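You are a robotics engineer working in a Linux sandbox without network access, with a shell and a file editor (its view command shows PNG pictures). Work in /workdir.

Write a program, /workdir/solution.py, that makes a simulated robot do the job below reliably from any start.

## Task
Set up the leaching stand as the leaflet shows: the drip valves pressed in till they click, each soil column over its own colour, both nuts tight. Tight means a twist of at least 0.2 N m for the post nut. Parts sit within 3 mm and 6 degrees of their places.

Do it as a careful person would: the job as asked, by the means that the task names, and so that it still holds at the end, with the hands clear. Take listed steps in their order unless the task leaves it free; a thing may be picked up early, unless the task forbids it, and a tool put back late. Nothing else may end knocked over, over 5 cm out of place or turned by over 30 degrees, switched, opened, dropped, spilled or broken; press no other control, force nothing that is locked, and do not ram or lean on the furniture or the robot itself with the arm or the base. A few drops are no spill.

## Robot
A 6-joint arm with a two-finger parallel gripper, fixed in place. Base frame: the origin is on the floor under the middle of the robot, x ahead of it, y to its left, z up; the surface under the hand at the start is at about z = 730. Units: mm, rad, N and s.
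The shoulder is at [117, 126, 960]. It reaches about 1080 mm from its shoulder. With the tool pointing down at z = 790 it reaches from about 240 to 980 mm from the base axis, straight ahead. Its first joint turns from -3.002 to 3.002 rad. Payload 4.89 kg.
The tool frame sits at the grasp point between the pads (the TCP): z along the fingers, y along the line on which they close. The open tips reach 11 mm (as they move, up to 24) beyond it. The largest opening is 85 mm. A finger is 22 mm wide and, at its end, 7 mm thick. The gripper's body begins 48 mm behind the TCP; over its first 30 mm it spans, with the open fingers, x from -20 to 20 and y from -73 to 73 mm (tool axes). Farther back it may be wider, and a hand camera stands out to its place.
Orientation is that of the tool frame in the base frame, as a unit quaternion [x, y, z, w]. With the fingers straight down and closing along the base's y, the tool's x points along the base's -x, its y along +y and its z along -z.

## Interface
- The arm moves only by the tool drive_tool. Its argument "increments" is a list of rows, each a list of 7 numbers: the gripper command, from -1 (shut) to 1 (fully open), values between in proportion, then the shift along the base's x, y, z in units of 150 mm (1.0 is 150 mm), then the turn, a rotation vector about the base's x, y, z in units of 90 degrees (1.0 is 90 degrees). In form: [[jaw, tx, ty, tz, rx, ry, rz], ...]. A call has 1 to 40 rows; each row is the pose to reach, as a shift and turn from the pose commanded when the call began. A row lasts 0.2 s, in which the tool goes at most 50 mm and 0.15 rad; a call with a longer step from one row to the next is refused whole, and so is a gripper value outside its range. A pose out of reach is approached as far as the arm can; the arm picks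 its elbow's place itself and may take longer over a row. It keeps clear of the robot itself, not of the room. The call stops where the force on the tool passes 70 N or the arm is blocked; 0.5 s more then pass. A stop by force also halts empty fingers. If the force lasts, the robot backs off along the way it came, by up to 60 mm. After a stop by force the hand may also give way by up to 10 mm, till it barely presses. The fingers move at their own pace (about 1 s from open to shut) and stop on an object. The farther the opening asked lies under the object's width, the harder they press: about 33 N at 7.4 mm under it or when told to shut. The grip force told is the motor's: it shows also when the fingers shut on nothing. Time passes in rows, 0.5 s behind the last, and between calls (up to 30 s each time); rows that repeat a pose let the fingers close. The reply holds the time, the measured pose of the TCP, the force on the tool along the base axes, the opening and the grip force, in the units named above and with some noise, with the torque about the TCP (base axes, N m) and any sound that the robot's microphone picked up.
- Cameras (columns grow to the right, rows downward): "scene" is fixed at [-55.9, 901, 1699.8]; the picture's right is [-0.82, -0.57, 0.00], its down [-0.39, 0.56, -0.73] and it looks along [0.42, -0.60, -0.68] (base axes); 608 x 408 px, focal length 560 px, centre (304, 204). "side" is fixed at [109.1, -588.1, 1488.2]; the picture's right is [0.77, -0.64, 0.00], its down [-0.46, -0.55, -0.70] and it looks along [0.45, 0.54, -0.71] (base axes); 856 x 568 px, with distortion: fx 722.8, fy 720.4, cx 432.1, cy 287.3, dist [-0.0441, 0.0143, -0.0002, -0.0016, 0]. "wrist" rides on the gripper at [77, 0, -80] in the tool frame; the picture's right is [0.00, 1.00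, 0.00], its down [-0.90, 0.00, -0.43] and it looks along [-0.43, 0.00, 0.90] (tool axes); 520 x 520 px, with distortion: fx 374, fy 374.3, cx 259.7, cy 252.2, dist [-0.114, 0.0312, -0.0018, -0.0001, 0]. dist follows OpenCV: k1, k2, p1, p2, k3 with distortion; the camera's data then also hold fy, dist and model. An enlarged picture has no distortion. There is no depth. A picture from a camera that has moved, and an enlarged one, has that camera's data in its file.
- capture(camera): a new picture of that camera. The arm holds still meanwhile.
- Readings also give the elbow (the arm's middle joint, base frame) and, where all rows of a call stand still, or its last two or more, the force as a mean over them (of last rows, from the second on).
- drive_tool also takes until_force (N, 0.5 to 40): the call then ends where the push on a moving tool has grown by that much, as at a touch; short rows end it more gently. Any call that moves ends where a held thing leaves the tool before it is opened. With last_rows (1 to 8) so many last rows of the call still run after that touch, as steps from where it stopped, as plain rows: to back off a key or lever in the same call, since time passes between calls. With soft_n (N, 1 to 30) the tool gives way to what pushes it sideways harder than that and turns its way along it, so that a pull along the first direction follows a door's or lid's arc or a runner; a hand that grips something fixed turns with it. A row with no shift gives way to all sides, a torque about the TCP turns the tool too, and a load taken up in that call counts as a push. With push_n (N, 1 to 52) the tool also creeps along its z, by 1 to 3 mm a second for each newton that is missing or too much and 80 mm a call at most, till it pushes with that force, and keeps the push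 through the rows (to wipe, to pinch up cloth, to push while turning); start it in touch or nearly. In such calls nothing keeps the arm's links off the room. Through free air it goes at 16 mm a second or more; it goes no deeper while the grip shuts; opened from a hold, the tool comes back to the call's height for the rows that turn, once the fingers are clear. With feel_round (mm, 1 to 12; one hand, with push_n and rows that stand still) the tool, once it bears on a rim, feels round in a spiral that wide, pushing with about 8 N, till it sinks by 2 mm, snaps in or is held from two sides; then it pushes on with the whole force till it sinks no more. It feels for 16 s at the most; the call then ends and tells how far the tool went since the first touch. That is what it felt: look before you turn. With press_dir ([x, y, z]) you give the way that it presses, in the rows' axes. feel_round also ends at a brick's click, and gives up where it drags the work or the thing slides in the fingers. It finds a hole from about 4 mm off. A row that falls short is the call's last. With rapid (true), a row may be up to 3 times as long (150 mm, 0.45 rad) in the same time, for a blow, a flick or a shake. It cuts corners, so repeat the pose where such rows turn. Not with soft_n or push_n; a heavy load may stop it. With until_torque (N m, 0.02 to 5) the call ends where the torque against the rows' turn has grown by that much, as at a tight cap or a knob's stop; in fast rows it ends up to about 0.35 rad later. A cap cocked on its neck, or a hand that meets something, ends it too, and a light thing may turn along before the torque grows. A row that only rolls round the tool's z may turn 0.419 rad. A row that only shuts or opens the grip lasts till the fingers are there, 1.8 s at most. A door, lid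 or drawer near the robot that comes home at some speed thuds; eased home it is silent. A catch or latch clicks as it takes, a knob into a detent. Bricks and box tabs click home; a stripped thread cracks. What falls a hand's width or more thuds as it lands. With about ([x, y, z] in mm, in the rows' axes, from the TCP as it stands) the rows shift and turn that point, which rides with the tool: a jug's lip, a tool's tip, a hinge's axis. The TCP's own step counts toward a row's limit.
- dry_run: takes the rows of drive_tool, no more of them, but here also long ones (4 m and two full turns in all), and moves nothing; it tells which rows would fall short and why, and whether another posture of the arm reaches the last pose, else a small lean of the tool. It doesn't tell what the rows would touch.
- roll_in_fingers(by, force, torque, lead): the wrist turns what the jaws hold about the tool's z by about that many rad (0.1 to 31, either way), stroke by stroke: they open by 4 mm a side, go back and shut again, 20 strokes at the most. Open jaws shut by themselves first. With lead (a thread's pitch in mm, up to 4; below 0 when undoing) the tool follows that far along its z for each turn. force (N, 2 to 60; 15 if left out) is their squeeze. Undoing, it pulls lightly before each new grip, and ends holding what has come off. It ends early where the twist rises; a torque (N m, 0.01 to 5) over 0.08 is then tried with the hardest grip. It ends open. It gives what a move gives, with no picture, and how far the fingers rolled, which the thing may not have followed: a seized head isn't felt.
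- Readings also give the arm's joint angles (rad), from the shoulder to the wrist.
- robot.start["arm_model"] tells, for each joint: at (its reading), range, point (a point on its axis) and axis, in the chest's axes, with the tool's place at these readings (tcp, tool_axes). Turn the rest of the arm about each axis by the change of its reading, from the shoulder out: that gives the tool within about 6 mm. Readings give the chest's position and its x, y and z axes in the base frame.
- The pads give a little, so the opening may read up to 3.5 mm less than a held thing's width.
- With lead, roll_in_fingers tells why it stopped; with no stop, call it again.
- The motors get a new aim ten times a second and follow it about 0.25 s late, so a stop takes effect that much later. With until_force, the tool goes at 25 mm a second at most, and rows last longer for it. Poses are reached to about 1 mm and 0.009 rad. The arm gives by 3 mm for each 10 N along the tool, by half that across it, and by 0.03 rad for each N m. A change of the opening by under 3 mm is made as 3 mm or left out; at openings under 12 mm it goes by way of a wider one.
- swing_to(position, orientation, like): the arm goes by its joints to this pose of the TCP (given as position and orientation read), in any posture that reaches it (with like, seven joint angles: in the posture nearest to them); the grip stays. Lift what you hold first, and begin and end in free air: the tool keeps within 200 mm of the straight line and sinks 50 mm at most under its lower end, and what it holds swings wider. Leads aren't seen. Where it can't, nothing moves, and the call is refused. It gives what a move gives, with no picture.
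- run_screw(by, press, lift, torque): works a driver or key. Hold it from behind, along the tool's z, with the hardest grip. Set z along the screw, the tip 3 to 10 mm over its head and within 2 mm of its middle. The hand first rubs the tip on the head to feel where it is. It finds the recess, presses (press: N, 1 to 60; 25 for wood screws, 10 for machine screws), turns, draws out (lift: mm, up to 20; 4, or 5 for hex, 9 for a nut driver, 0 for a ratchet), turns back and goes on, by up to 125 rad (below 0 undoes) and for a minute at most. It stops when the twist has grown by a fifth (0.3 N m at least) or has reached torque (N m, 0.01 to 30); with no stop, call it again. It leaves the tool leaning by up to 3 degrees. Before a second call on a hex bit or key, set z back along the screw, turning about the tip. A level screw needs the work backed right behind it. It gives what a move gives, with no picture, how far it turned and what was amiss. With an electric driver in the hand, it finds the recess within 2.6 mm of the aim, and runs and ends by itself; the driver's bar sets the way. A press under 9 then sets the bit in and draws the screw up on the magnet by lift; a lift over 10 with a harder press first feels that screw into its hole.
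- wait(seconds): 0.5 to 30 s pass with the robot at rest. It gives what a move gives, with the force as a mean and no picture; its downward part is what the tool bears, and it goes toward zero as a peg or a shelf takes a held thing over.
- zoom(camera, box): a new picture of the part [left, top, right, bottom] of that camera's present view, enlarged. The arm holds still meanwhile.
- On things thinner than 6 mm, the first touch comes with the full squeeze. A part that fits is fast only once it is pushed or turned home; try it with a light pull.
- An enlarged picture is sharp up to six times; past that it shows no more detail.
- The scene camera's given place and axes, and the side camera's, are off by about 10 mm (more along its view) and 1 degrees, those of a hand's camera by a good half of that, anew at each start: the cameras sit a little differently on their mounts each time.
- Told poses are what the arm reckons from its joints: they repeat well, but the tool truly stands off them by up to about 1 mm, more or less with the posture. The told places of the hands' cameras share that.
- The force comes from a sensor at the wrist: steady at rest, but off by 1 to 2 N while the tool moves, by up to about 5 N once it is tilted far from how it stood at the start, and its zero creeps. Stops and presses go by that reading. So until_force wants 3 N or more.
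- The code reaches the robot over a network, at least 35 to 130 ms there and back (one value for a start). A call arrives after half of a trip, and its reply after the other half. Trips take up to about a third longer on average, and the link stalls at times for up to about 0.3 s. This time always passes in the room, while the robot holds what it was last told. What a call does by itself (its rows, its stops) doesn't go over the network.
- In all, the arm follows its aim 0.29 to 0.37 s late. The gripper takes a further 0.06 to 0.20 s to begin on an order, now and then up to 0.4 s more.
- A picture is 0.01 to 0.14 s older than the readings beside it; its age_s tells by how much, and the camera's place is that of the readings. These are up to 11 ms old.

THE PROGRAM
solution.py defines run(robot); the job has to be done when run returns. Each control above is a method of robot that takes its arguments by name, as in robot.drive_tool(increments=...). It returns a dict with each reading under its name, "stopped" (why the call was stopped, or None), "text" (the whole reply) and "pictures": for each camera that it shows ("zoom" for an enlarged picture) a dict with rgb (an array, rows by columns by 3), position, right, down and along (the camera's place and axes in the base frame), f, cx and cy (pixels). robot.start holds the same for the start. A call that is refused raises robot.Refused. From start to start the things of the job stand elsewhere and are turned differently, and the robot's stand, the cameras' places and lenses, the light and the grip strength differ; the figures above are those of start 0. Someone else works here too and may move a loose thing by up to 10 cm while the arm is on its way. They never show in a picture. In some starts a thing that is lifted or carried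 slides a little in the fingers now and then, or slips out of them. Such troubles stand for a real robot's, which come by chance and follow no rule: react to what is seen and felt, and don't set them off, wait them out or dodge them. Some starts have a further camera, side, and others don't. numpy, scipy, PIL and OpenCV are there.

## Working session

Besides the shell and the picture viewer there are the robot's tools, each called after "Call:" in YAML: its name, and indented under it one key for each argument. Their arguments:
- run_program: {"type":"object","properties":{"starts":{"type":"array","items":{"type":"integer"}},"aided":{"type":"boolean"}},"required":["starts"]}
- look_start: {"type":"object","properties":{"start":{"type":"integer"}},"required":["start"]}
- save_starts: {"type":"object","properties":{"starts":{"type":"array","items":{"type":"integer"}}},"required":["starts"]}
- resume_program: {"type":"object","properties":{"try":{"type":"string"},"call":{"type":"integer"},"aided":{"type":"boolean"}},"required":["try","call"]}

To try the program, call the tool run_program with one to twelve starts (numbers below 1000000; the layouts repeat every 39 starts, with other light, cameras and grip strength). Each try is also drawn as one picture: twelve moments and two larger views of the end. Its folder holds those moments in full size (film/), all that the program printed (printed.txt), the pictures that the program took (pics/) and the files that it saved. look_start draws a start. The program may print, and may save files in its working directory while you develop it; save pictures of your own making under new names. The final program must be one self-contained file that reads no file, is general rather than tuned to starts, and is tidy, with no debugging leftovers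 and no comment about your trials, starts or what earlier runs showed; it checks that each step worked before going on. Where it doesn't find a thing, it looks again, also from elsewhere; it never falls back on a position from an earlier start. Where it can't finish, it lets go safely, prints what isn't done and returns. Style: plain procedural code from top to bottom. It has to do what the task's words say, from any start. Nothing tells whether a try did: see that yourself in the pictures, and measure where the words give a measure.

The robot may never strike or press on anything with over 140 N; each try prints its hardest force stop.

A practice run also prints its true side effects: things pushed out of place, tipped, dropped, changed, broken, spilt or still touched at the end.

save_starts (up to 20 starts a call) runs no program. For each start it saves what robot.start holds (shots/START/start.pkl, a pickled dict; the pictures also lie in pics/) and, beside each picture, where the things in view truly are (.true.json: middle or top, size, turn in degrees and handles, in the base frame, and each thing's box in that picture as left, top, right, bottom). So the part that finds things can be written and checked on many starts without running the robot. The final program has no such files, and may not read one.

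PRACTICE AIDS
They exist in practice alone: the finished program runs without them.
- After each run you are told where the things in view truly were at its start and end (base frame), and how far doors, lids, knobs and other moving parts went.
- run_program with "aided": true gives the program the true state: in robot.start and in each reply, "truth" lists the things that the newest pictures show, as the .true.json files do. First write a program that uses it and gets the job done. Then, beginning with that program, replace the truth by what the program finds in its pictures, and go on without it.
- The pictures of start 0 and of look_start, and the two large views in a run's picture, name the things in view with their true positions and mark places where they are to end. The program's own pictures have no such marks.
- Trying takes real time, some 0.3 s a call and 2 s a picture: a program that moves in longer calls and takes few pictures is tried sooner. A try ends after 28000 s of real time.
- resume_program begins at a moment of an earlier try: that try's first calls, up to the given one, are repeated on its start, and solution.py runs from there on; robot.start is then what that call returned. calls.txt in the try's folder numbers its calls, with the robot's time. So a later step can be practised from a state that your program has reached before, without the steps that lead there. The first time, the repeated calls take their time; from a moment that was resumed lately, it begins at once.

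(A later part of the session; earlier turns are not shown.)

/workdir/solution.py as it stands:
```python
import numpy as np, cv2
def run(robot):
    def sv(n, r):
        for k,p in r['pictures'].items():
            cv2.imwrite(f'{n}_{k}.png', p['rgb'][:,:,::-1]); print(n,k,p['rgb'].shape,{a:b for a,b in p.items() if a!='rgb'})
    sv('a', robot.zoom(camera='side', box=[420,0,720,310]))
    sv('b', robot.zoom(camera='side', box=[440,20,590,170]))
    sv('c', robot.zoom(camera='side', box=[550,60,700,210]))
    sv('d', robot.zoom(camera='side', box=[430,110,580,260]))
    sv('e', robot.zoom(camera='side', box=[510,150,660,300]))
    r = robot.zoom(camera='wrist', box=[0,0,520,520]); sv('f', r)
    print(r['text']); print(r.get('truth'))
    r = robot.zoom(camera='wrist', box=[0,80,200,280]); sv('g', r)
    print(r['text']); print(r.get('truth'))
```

View /workdir/pics/m.png

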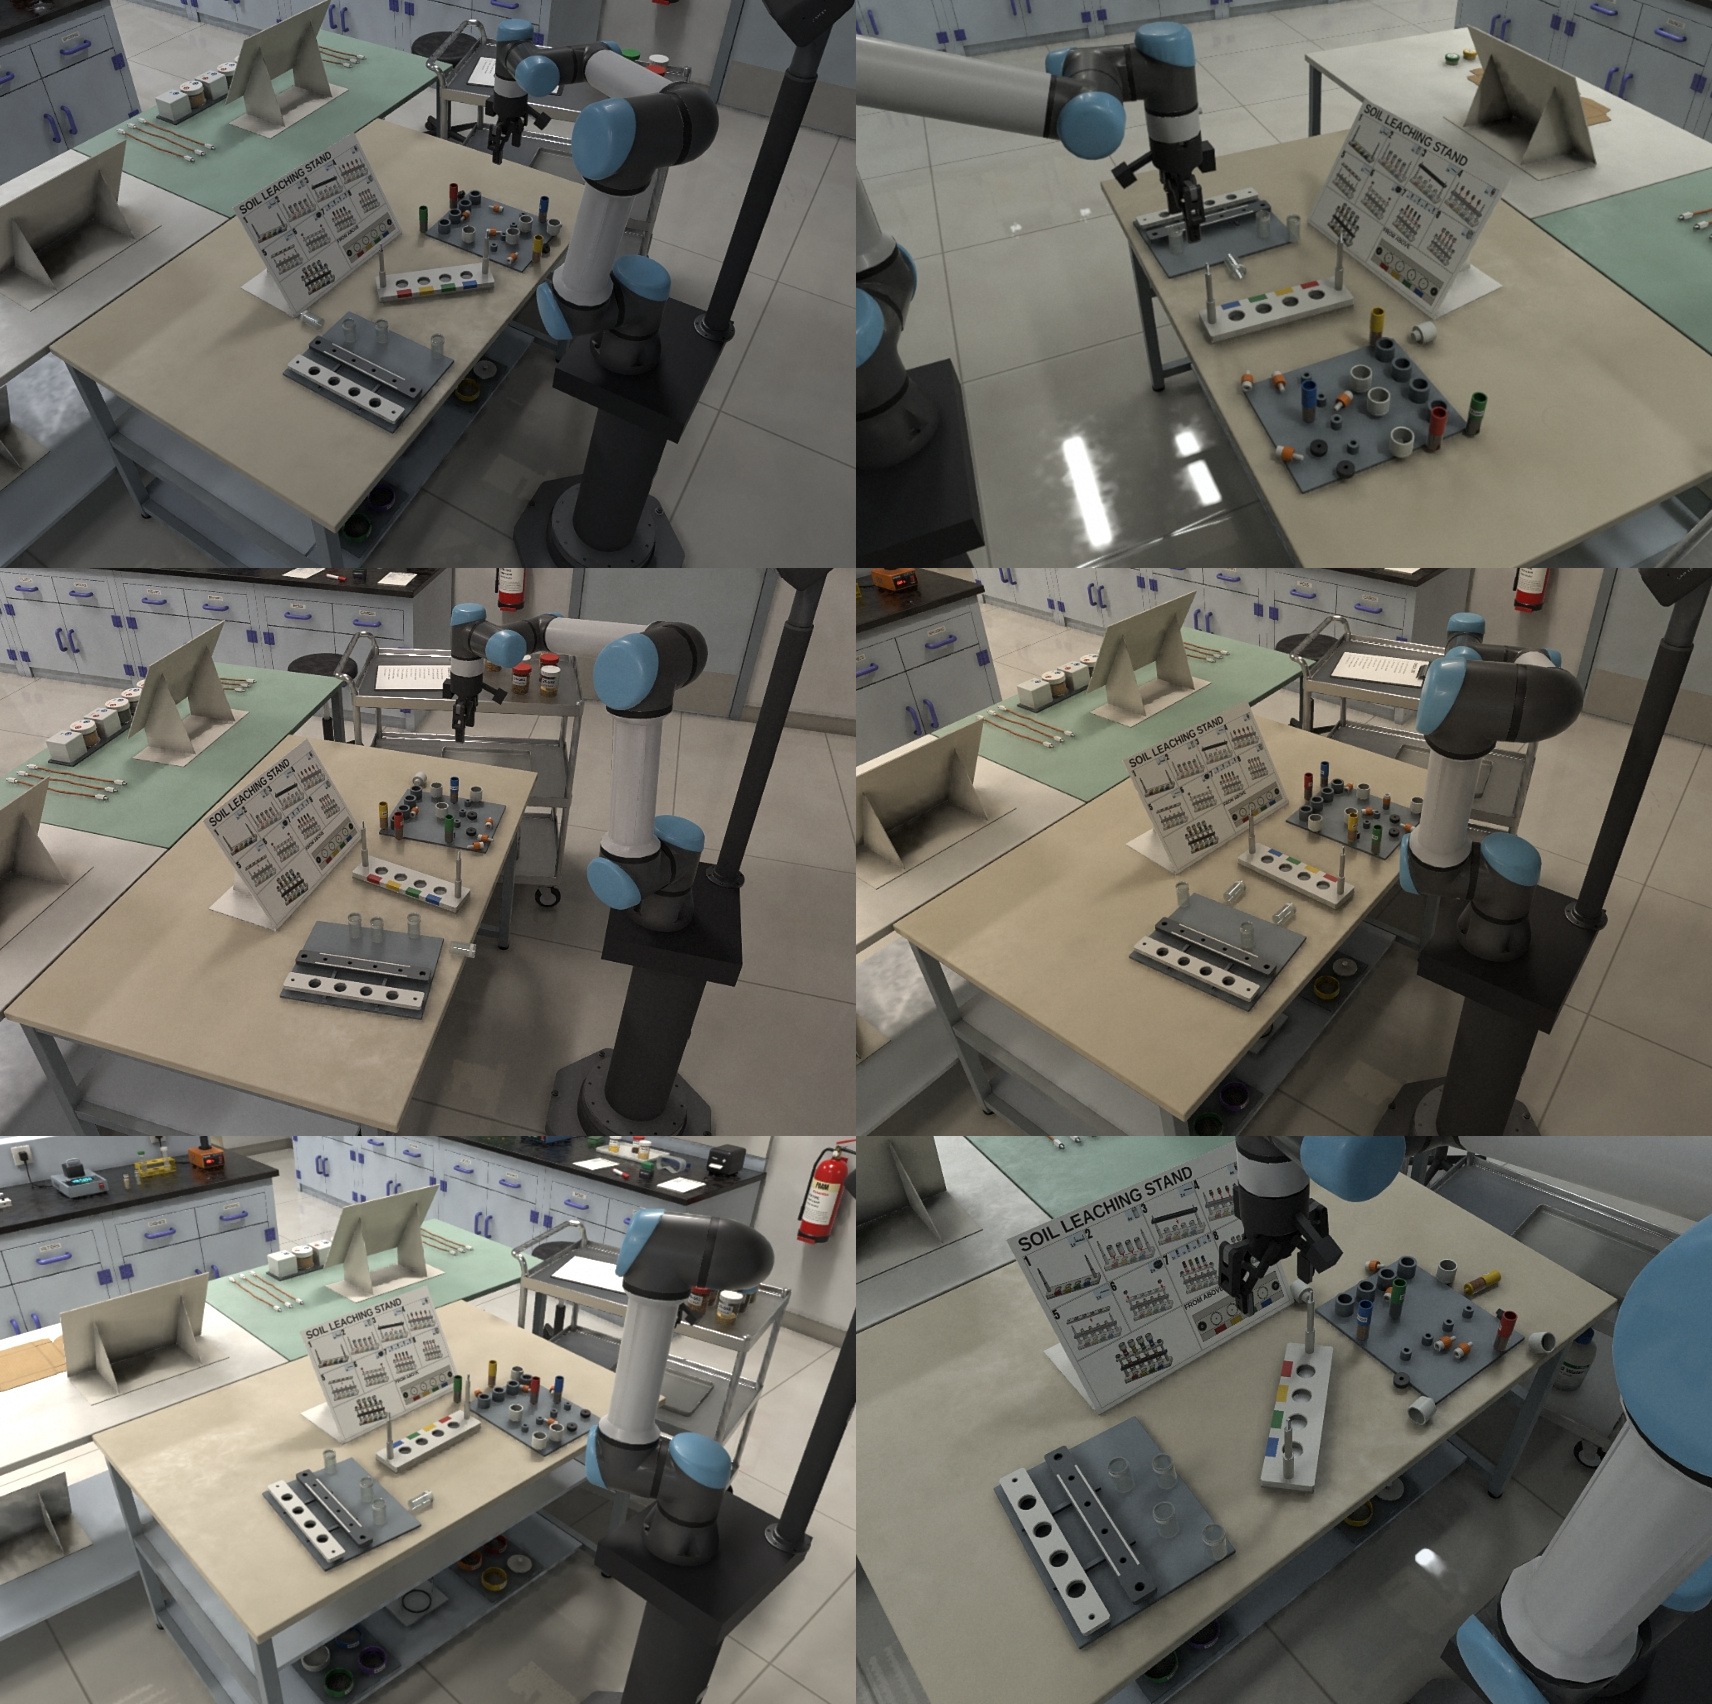

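```bash
cd /workdir; ls runs/003_start0 runs/003_start0/pics; cut -c1-300 runs/003_start0/printed.txt; cat runs/003_start0/calls.txt; python3 -c "
import cv2, numpy as np
ims=[cv2.imread(f'runs/003_start0/{i}_zoom.png') for i in 'bcde']
print([i.shape for i in ims])
ims=[cv2.resize(i,(800,800)) for i in ims]
cv2.imwrite('pics/m.png', np.vstack([np.hstack(ims[0:2]),np.hstack(ims[2:4])]))
"
```

```text
runs/003_start0:
a_zoom.png
b_zoom.png
c_zoom.png
calls.txt
d_zoom.png
e_zoom.png
f_zoom.png
film
film.png
g_zoom.png
pics
printed.txt
solution.py

runs/003_start0/pics:
000_scene.json
000_scene.png
000_side.json
000_side.png
000_wrist.json
000_wrist.png
001_zoom.json
001_zoom.png
002_zoom.json
002_zoom.png
003_zoom.json
003_zoom.png
004_zoom.json
004_zoom.png
005_zoom.json
005_zoom.png
006_zoom.json
006_zoom.png
007_zoom.json
007_zoom.png
a zoom (569, 856, 3) {'position': array([ 109.1, -588.1, 1488.2]), 'right': array([ 0.7668, -0.6418,  0.    ]), 'down': array([-0.4563, -0.5451, -0.7033]), 'along': array([ 0.4514,  0.5393, -0.7109]), 'f': 1303.5, 'cx': 175.2, 'cy': 527.0, 'age_s': 0.049}
b zoom (569, 856, 3) {'position': array([ 109.1, -588.1, 1488.2]), 'right': array([ 0.7668, -0.6418,  0.    ]), 'down': array([-0.4563, -0.5451, -0.7033]), 'along': array([ 0.4514,  0.5393, -0.7109]), 'f': 2693.7, 'cx': 116.0, 'cy': 1007.6, 'age_s': 0.026}
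c zoom (569, 856, 3) {'position': array([ 109.1, -588.1, 1488.2]), 'right': array([ 0.7668, -0.6418,  0.    ]), 'down': array([-0.4563, -0.5451, -0.7033]), 'along': array([ 0.4514,  0.5393, -0.7109]), 'f': 2689.3, 'cx': -296.4, 'cy': 857.7, 'age_s': 0.039}
d zoom (569, 856, 3) {'position': array([ 109.1, -588.1, 1488.2]), 'right': array([ 0.7668, -0.6418,  0.    ]), 'down': array([-0.4563, -0.5451, -0.7033]), 'along': array([ 0.4514,  0.5393, -0.7109]), 'f': 2714.4, 'cx': 152.6, 'cy': 671.3, 'age_s': 0.039}
e zoom (569, 856, 3) {'position': array([ 109.1, -588.1, 1488.2]), 'right': array([ 0.7668, -0.6418,  0.    ]), 'down': array([-0.4563, -0.5451, -0.7033]), 'along': array([ 0.4514,  0.5393, -0.7109]), 'f': 2712.9, 'cx': -149.4, 'cy': 520.4, 'age_s': 0.029}
f zoom (520, 520, 3) {'position': array([ 421.1,  -50.9, 1058.9]), 'right': array([-5.e-04,  1.e+00, -1.e-04]), 'down': array([9.027e-01, 5.000e-04, 4.304e-01]), 'along': array([ 4.304e-01,  1.000e-04, -9.027e-01]), 'f': 338.2, 'cx': 259.5, 'cy': 250.0, 'age_s': 0.036}
0.90 times; it has an f, cx and cy of its own
[{'name': 'leaching stand', 'centre': [531.0, 67.0, 807.0], 'size': [290.0, 80.0, 155.0], 'yaw': 29.0, 'tilt': 0, 'foot_top_z': [730.0, 885.0]}, {'name': 'collecting vial', 'centre': [465.0, 316.0, 765.0], 'size': [30.0, 30.0, 55.0], 'yaw': 14.0, 'tilt': 0, 'foot_top_z': [738.0, 793.0]}, {'name': 'c
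g zoom (520, 520, 3) {'position': array([ 421.1,  -50.9, 1058.9]), 'right': array([-5.e-04,  1.e+00, -1.e-04]), 'down': array([9.027e-01, 5.000e-04, 4.303e-01]), 'along': array([ 4.303e-01,  1.000e-04, -9.027e-01]), 'f': 887.7, 'cx': 662.3, 'cy': 443.3, 'age_s': 0.039}
2.37 times; it has an f, cx and cy of its own
[{'name': 'leaching stand', 'centre': [531.0, 67.0, 807.0], 'size': [290.0, 80.0, 155.0], 'yaw': 29.0, 'tilt': 0, 'foot_top_z': [730.0, 885.0]}, {'name': 'collecting vial', 'centre': [465.0, 316.0, 765.0], 'size': [30.0, 30.0, 55.0], 'yaw': 14.0, 'tilt': 0, 'foot_top_z': [738.0, 793.0]}, {'name': 'c
1 0.1 s zoom
2 0.2 s zoom
3 0.3 s zoom
4 0.4 s zoom
5 0.5 s zoom
6 0.5 s zoom
7 0.6 s zoom
[(569, 856, 3), (569, 856, 3), (569, 856, 3), (569, 856, 3)]
```

View /workdir/pics/m.png

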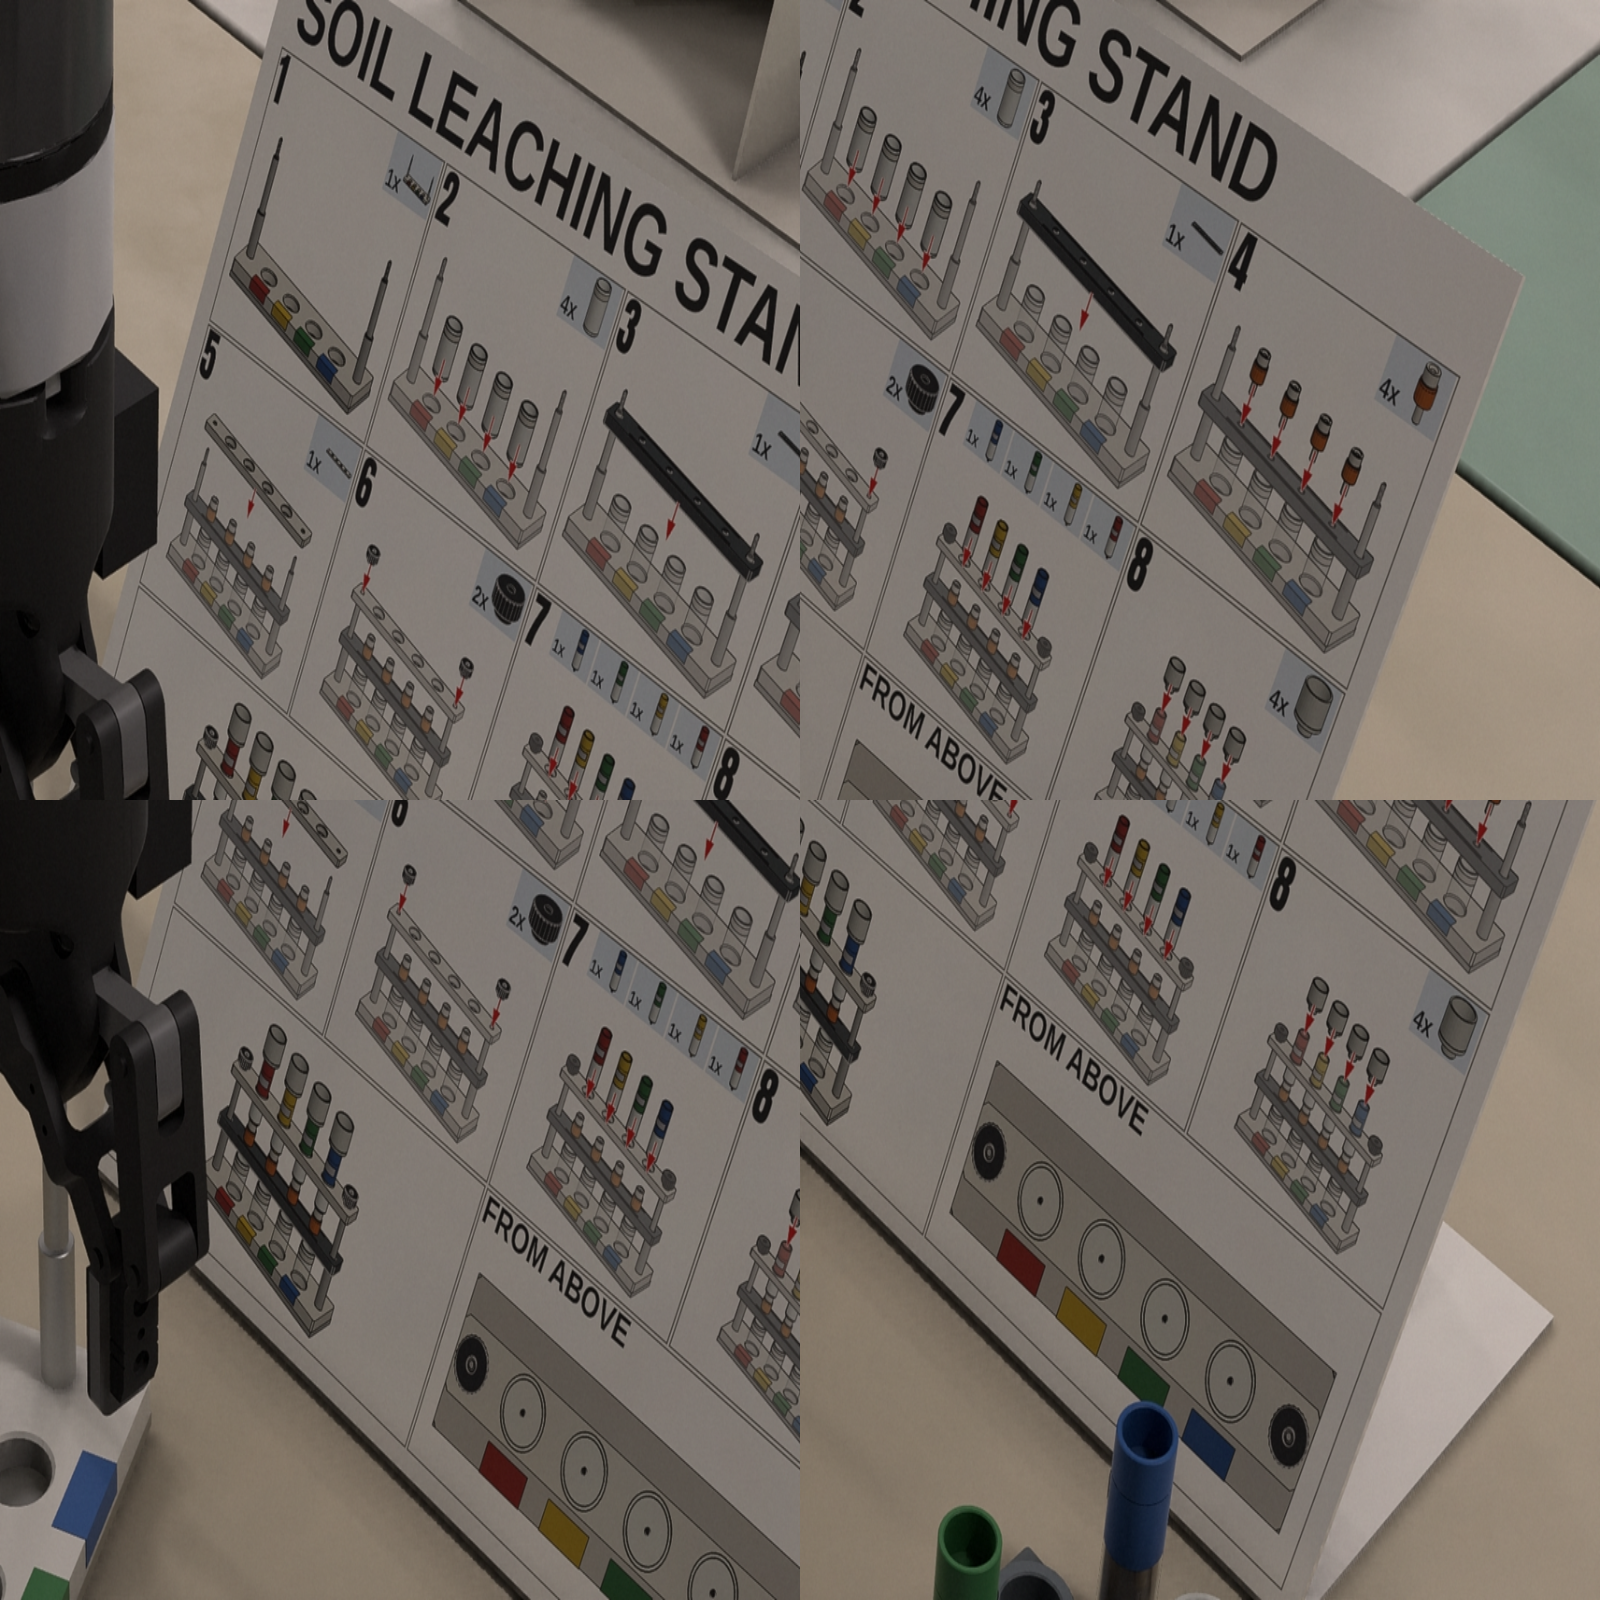

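```bash
cd /workdir; mkdir -p dev; cat > dev/base.py <<'EOF'
import numpy as np, cv2, pickle, time
from scipy.spatial.transform import Rotation as Rot
DOWN = np.diag([-1.0, 1.0, -1.0])
CAM = np.array([77.0, 0, -80.0])
CAMAX = np.array([[0,1,0],[-0.9027,0,-0.4303],[-0.4303,0,0.9027]]).T
S = {}
def rz(a): return Rot.from_rotvec([0,0,a]).as_matrix()
def ry(a): return Rot.from_rotvec([0,a,0]).as_matrix()
def rx(a): return Rot.from_rotvec([a,0,0]).as_matrix()
def note(r):
    S['r']=r; S['p']=np.array(r['position'],float); S['R']=Rot.from_quat(r['orientation']).as_matrix(); return r
def init(robot):
    note(robot.start); S['cp']=S['p'].copy(); S['cR']=S['R'].copy(); S['jaw']=1.0
def go(robot, p=None, R=None, w=None, step=45, hold=0, verbose=False, **kw):
    p = S['cp'] if p is None else np.array(p,float); R = S['cR'] if R is None else R
    if w is not None: S['jaw']=float(np.clip(w/42.5-1,-1,1))
    d=p-S['cp']; rv=Rot.from_matrix(R@S['cR'].T).as_rotvec()
    n=int(max(1,np.ceil(np.linalg.norm(d)/step),np.ceil(np.linalg.norm(rv)/0.14)))
    rows=[[S['jaw'],*(d*k/n/150),*(rv*k/n/(np.pi/2))] for k in range(1,n+1)]
    rows+= [rows[-1]]*hold
    r=note(robot.drive_tool(increments=[[float(x) for x in q] for q in rows],**kw))
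    if r['stopped']:
        S['cp']=S['p'].copy(); S['cR']=S['R'].copy()
    else:
        S['cp']=p.copy(); S['cR']=R.copy()
    if verbose or r['stopped']: print('go',np.round(p,1),r['text'].replace('\n',' | '), list(r['pictures']))
    return r
def campose(target, dist, yaw=0, pitch=0):
    """camera looks at target; pitch from straight down towards heading yaw"""
    R = rz(yaw)@ry(-pitch+np.arcsin(0.4303))@DOWN
    along = R@CAMAX[:,2]
    return np.array(target,float)-along*dist-R@CAM, R
def sv(n, r):
    for k,p in r['pictures'].items():
        cv2.imwrite(f'{n}.png', p['rgb'][:,:,::-1]); q=dict(p); q['tp']=S['p']; q['tR']=S['R']; q['truth']=r.get('truth'); pickle.dump(q,open(f'{n}.pkl','wb'))
EOF
cat dev/base.py - > solution.py <<'EOF'
def run(robot):
    init(robot)
    t=time.time()
    go(robot,*campose([770,60,880],330,0,np.radians(60)),verbose=True,hold=2)
    print(time.time()-t)
    sv('leaf',robot.capture(camera='wrist'))
    print(time.time()-t)
    for i,b in enumerate([[20,60,270,310],[250,60,500,310],[20,200,270,450],[250,200,500,450]]):
        sv(f'leaf{i}',robot.zoom(camera='wrist',box=b))
    print(time.time()-t)
    for n,tg,d in [('right',[560,-250,740],420),('mid',[531,67,740],420),('left',[560,370,740],420)]:
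        go(robot,*campose(tg,d),verbose=True,hold=2)
        sv(n,robot.capture(camera='wrist'))
EOF
```

```text
(no output)
```

Call:
run_program:
  starts: [0]
  aided: true

```text
start 0: the program ran to its end; ended at 10 s after 12 calls; force stops 0; side effects: none; picture: runs/004_start0/film.png
truly, at the start (base frame, mm): leaching stand middle [531.0, 67.0, 807.0], turned 29.0 degrees; collecting vial middle [465.0, 316.0, 765.0], turned 14.0 degrees; collecting vial middle [537.0, 319.0, 765.0], turned 46.0 degrees; collecting vial middle [743.0, 344.0, 745.0], turned 96.0 degrees; collecting vial middle [618.0, 275.0, 765.0], turned -165.0 degrees; valve bar middle [543.0, 409.0, 751.0], turned 2.0 degrees; guide bar middle [541.0, 479.0, 750.0], turned 2.0 degrees; red soil column middle [526.0, -317.0, 779.0], turned 156.0 degrees; reservoir cup middle [447.0, -221.0, 758.0], turned -97.0 degrees; yellow soil column middle [446.0, -286.0, 779.0], turned -135.0 degrees; reservoir cup middle [694.0, -200.0, 758.0], turned 84.0 degrees; green soil column middle [618.0, -144.0, 779.0], turned 90.0 degrees; reservoir cup middle [559.0, -166.0, 758.0], turned 163.0 degrees; blue soil column middle [704.0, -155.0, 772.0], turned 160.0 degrees; reservoir cup middle [671.0, -393.0, 747.0], turned 5.0 degrees; drip valve middle [708.0, -287.0, 741.0], turned 71.0 degrees
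truly, at the end (base frame, mm): leaching stand middle [531.0, 67.0, 807.0], turned 29.0 degrees; collecting vial middle [465.0, 316.0, 765.0], turned 14.0 degrees; collecting vial middle [537.0, 319.0, 765.0], turned 46.0 degrees; collecting vial middle [743.0, 344.0, 745.0], turned 96.0 degrees; collecting vial middle [618.0, 275.0, 765.0], turned -165.0 degrees; valve bar middle [543.0, 409.0, 751.0], turned 2.0 degrees; guide bar middle [541.0, 479.0, 750.0], turned 2.0 degrees; red soil column middle [526.0, -317.0, 779.0], turned 156.0 degrees; reservoir cup middle [447.0, -221.0, 758.0], turned -97.0 degrees; yellow soil column middle [446.0, -286.0, 779.0], turned -135.0 degrees; reservoir cup middle [694.0, -200.0, 758.0], turned 84.0 degrees; green soil column middle [618.0, -144.0, 779.0], turned 90.0 degrees; reservoir cup middle [559.0, -166.0, 758.0], turned 163.0 degrees; blue soil column middle [704.0, -155.0, 772.0], turned 160.0 degrees; reservoir cup middle [671.0, -393.0, 747.0], turned 5.0 degrees; drip valve middle [708.0, -287.0, 741.0], turned 71.0 degrees
go [ 593.    60.  1022.7] t: 2.1 | position: [592.4, 59.6, 1023.1] | orientation: [0.002, 0.955, 0.001, 0.296] | contact_force: [-2.3, 1.0, 0.7] | mean force: [-2.12, 1.4, 0.98] | ft_torque: [-0.1, -0.24, -0.08] | width: 85.2 | grasp_force: 0.1 | joint angles: [-0.192, -0.077, 0.0, 2.232, 2.747, 1.463, -0.155] | elbow: [28.9, 13.1, 1384.1] | joints allow a turn about the tool's z of: [3.142, -2.793] | chest position: [-0.1, -0.0, 960.0] | chest axes: [[1.0, 0.0, 0.0], [0.0, 1.0, 0.0], [0.0, 0.0, 1.0]] []
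1.2452192306518555
2.386350154876709
5.055952548980713
go [ 595.1 -250.  1054.7] t: 5.1 | position: [594.2, -250.7, 1054.7] | orientation: [0.001, 0.976, -0.001, -0.22] | contact_force: [2.2, -0.2, -1.3] | mean force: [1.63, -0.45, -0.85] | ft_torque: [0.04, 0.38, -0.03] | width: 85.2 | grasp_force: 0.1 | joint angles: [-0.571, 0.461, 0.0, 1.189, 1.269, 1.805, -0.524] | elbow: [223.0, -96.1, 1340.9] | joints allow a turn about the tool's z of: [3.491, -2.443] | chest position: [-0.1, -0.0, 960.0] | chest axes: [[1.0, 0.0, 0.0], [0.0, 1.0, 0.0], [0.0, 0.0, 1.0]] []
go [ 566.1   67.  1054.7] t: 7.8 | position: [565.8, 67.1, 1054.4] | orientation: [0.001, 0.976, -0.001, -0.22] | contact_force: [2.0, -0.6, -1.2] | mean force: [1.86, 0.1, -1.08] | ft_torque: [0.09, 0.32, -0.05] | width: 85.2 | grasp_force: 0.0 | joint angles: [-0.11, 0.284, 0.0, 1.419, 1.264, 1.62, -0.098] | elbow: [179.1, -6.1, 1367.8] | joints allow a turn about the tool's z of: [3.142, -2.967] | chest position: [-0.1, -0.0, 960.0] | chest axes: [[1.0, 0.0001, 0.0], [-0.0001, 1.0, 0.0], [0.0, 0.0, 1.0]] []
go [ 595.1  370.  1054.7] t: 10.2 | position: [594.7, 369.8, 1054.6] | orientation: [0.001, 0.976, -0.001, -0.22] | contact_force: [2.0, -0.5, -1.5] | mean force: [2.07, 0.12, -0.71] | ft_torque: [0.08, 0.33, -0.01] | width: 85.2 | grasp_force: 0.0 | joint angles: [0.342, 0.607, 0.0, 0.951, 1.138, 1.428, 0.314] | elbow: [286.1, 87.9, 1309.0] | joints allow a turn about the tool's z of: [2.618, -3.316] | chest position: [-0.1, -0.0, 960.0] | chest axes: [[1.0, 0.0001, 0.0], [-0.0001, 1.0, 0.0], [0.0, 0.0, 1.0]] []
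```

```bash
cd /workdir; cat > dev/mont.py <<'EOF'
import cv2, numpy as np, sys, os
# usage: mont.py cols size files...
cols=int(sys.argv[1]); sz=int(sys.argv[2]); fs=sys.argv[3:]
ims=[]
for f in fs:
    im=cv2.imread(f)
    if im is None: continue
    h,w=im.shape[:2]; s=sz/max(h,w)
    im=cv2.resize(im,(int(w*s),int(h*s)),interpolation=cv2.INTER_CUBIC if s>1 else cv2.INTER_AREA)
    g=float(os.environ.get('G',1))
    if g!=1: im=(255*(im/255.)**g).astype(np.uint8)
    cv2.putText(im,'/'.join(f.split('/')[-2:])[-40:],(3,14),0,0.45,(0,255,255),1)
    ims.append(im)
H=max(i.shape[0] for i in ims); W=max(i.shape[1] for i in ims)
ims=[cv2.copyMakeBorder(i,0,H-i.shape[0],0,W-i.shape[1],0) for i in ims]
while len(ims)%cols: ims.append(ims[0]*0)
cv2.imwrite(os.environ.get('O','/workdir/pics/m.png'),np.vstack([np.hstack(ims[i:i+cols]) for i in range(0,len(ims),cols)]))
EOF
cd runs/004_start0; G=0.7 python3 ../../dev/mont.py 2 780 leaf[0-3].png;  O=/workdir/pics/m2.png python3 ../../dev/mont.py 3 620 right.png mid.png left.png
```

```text
(no output)
```

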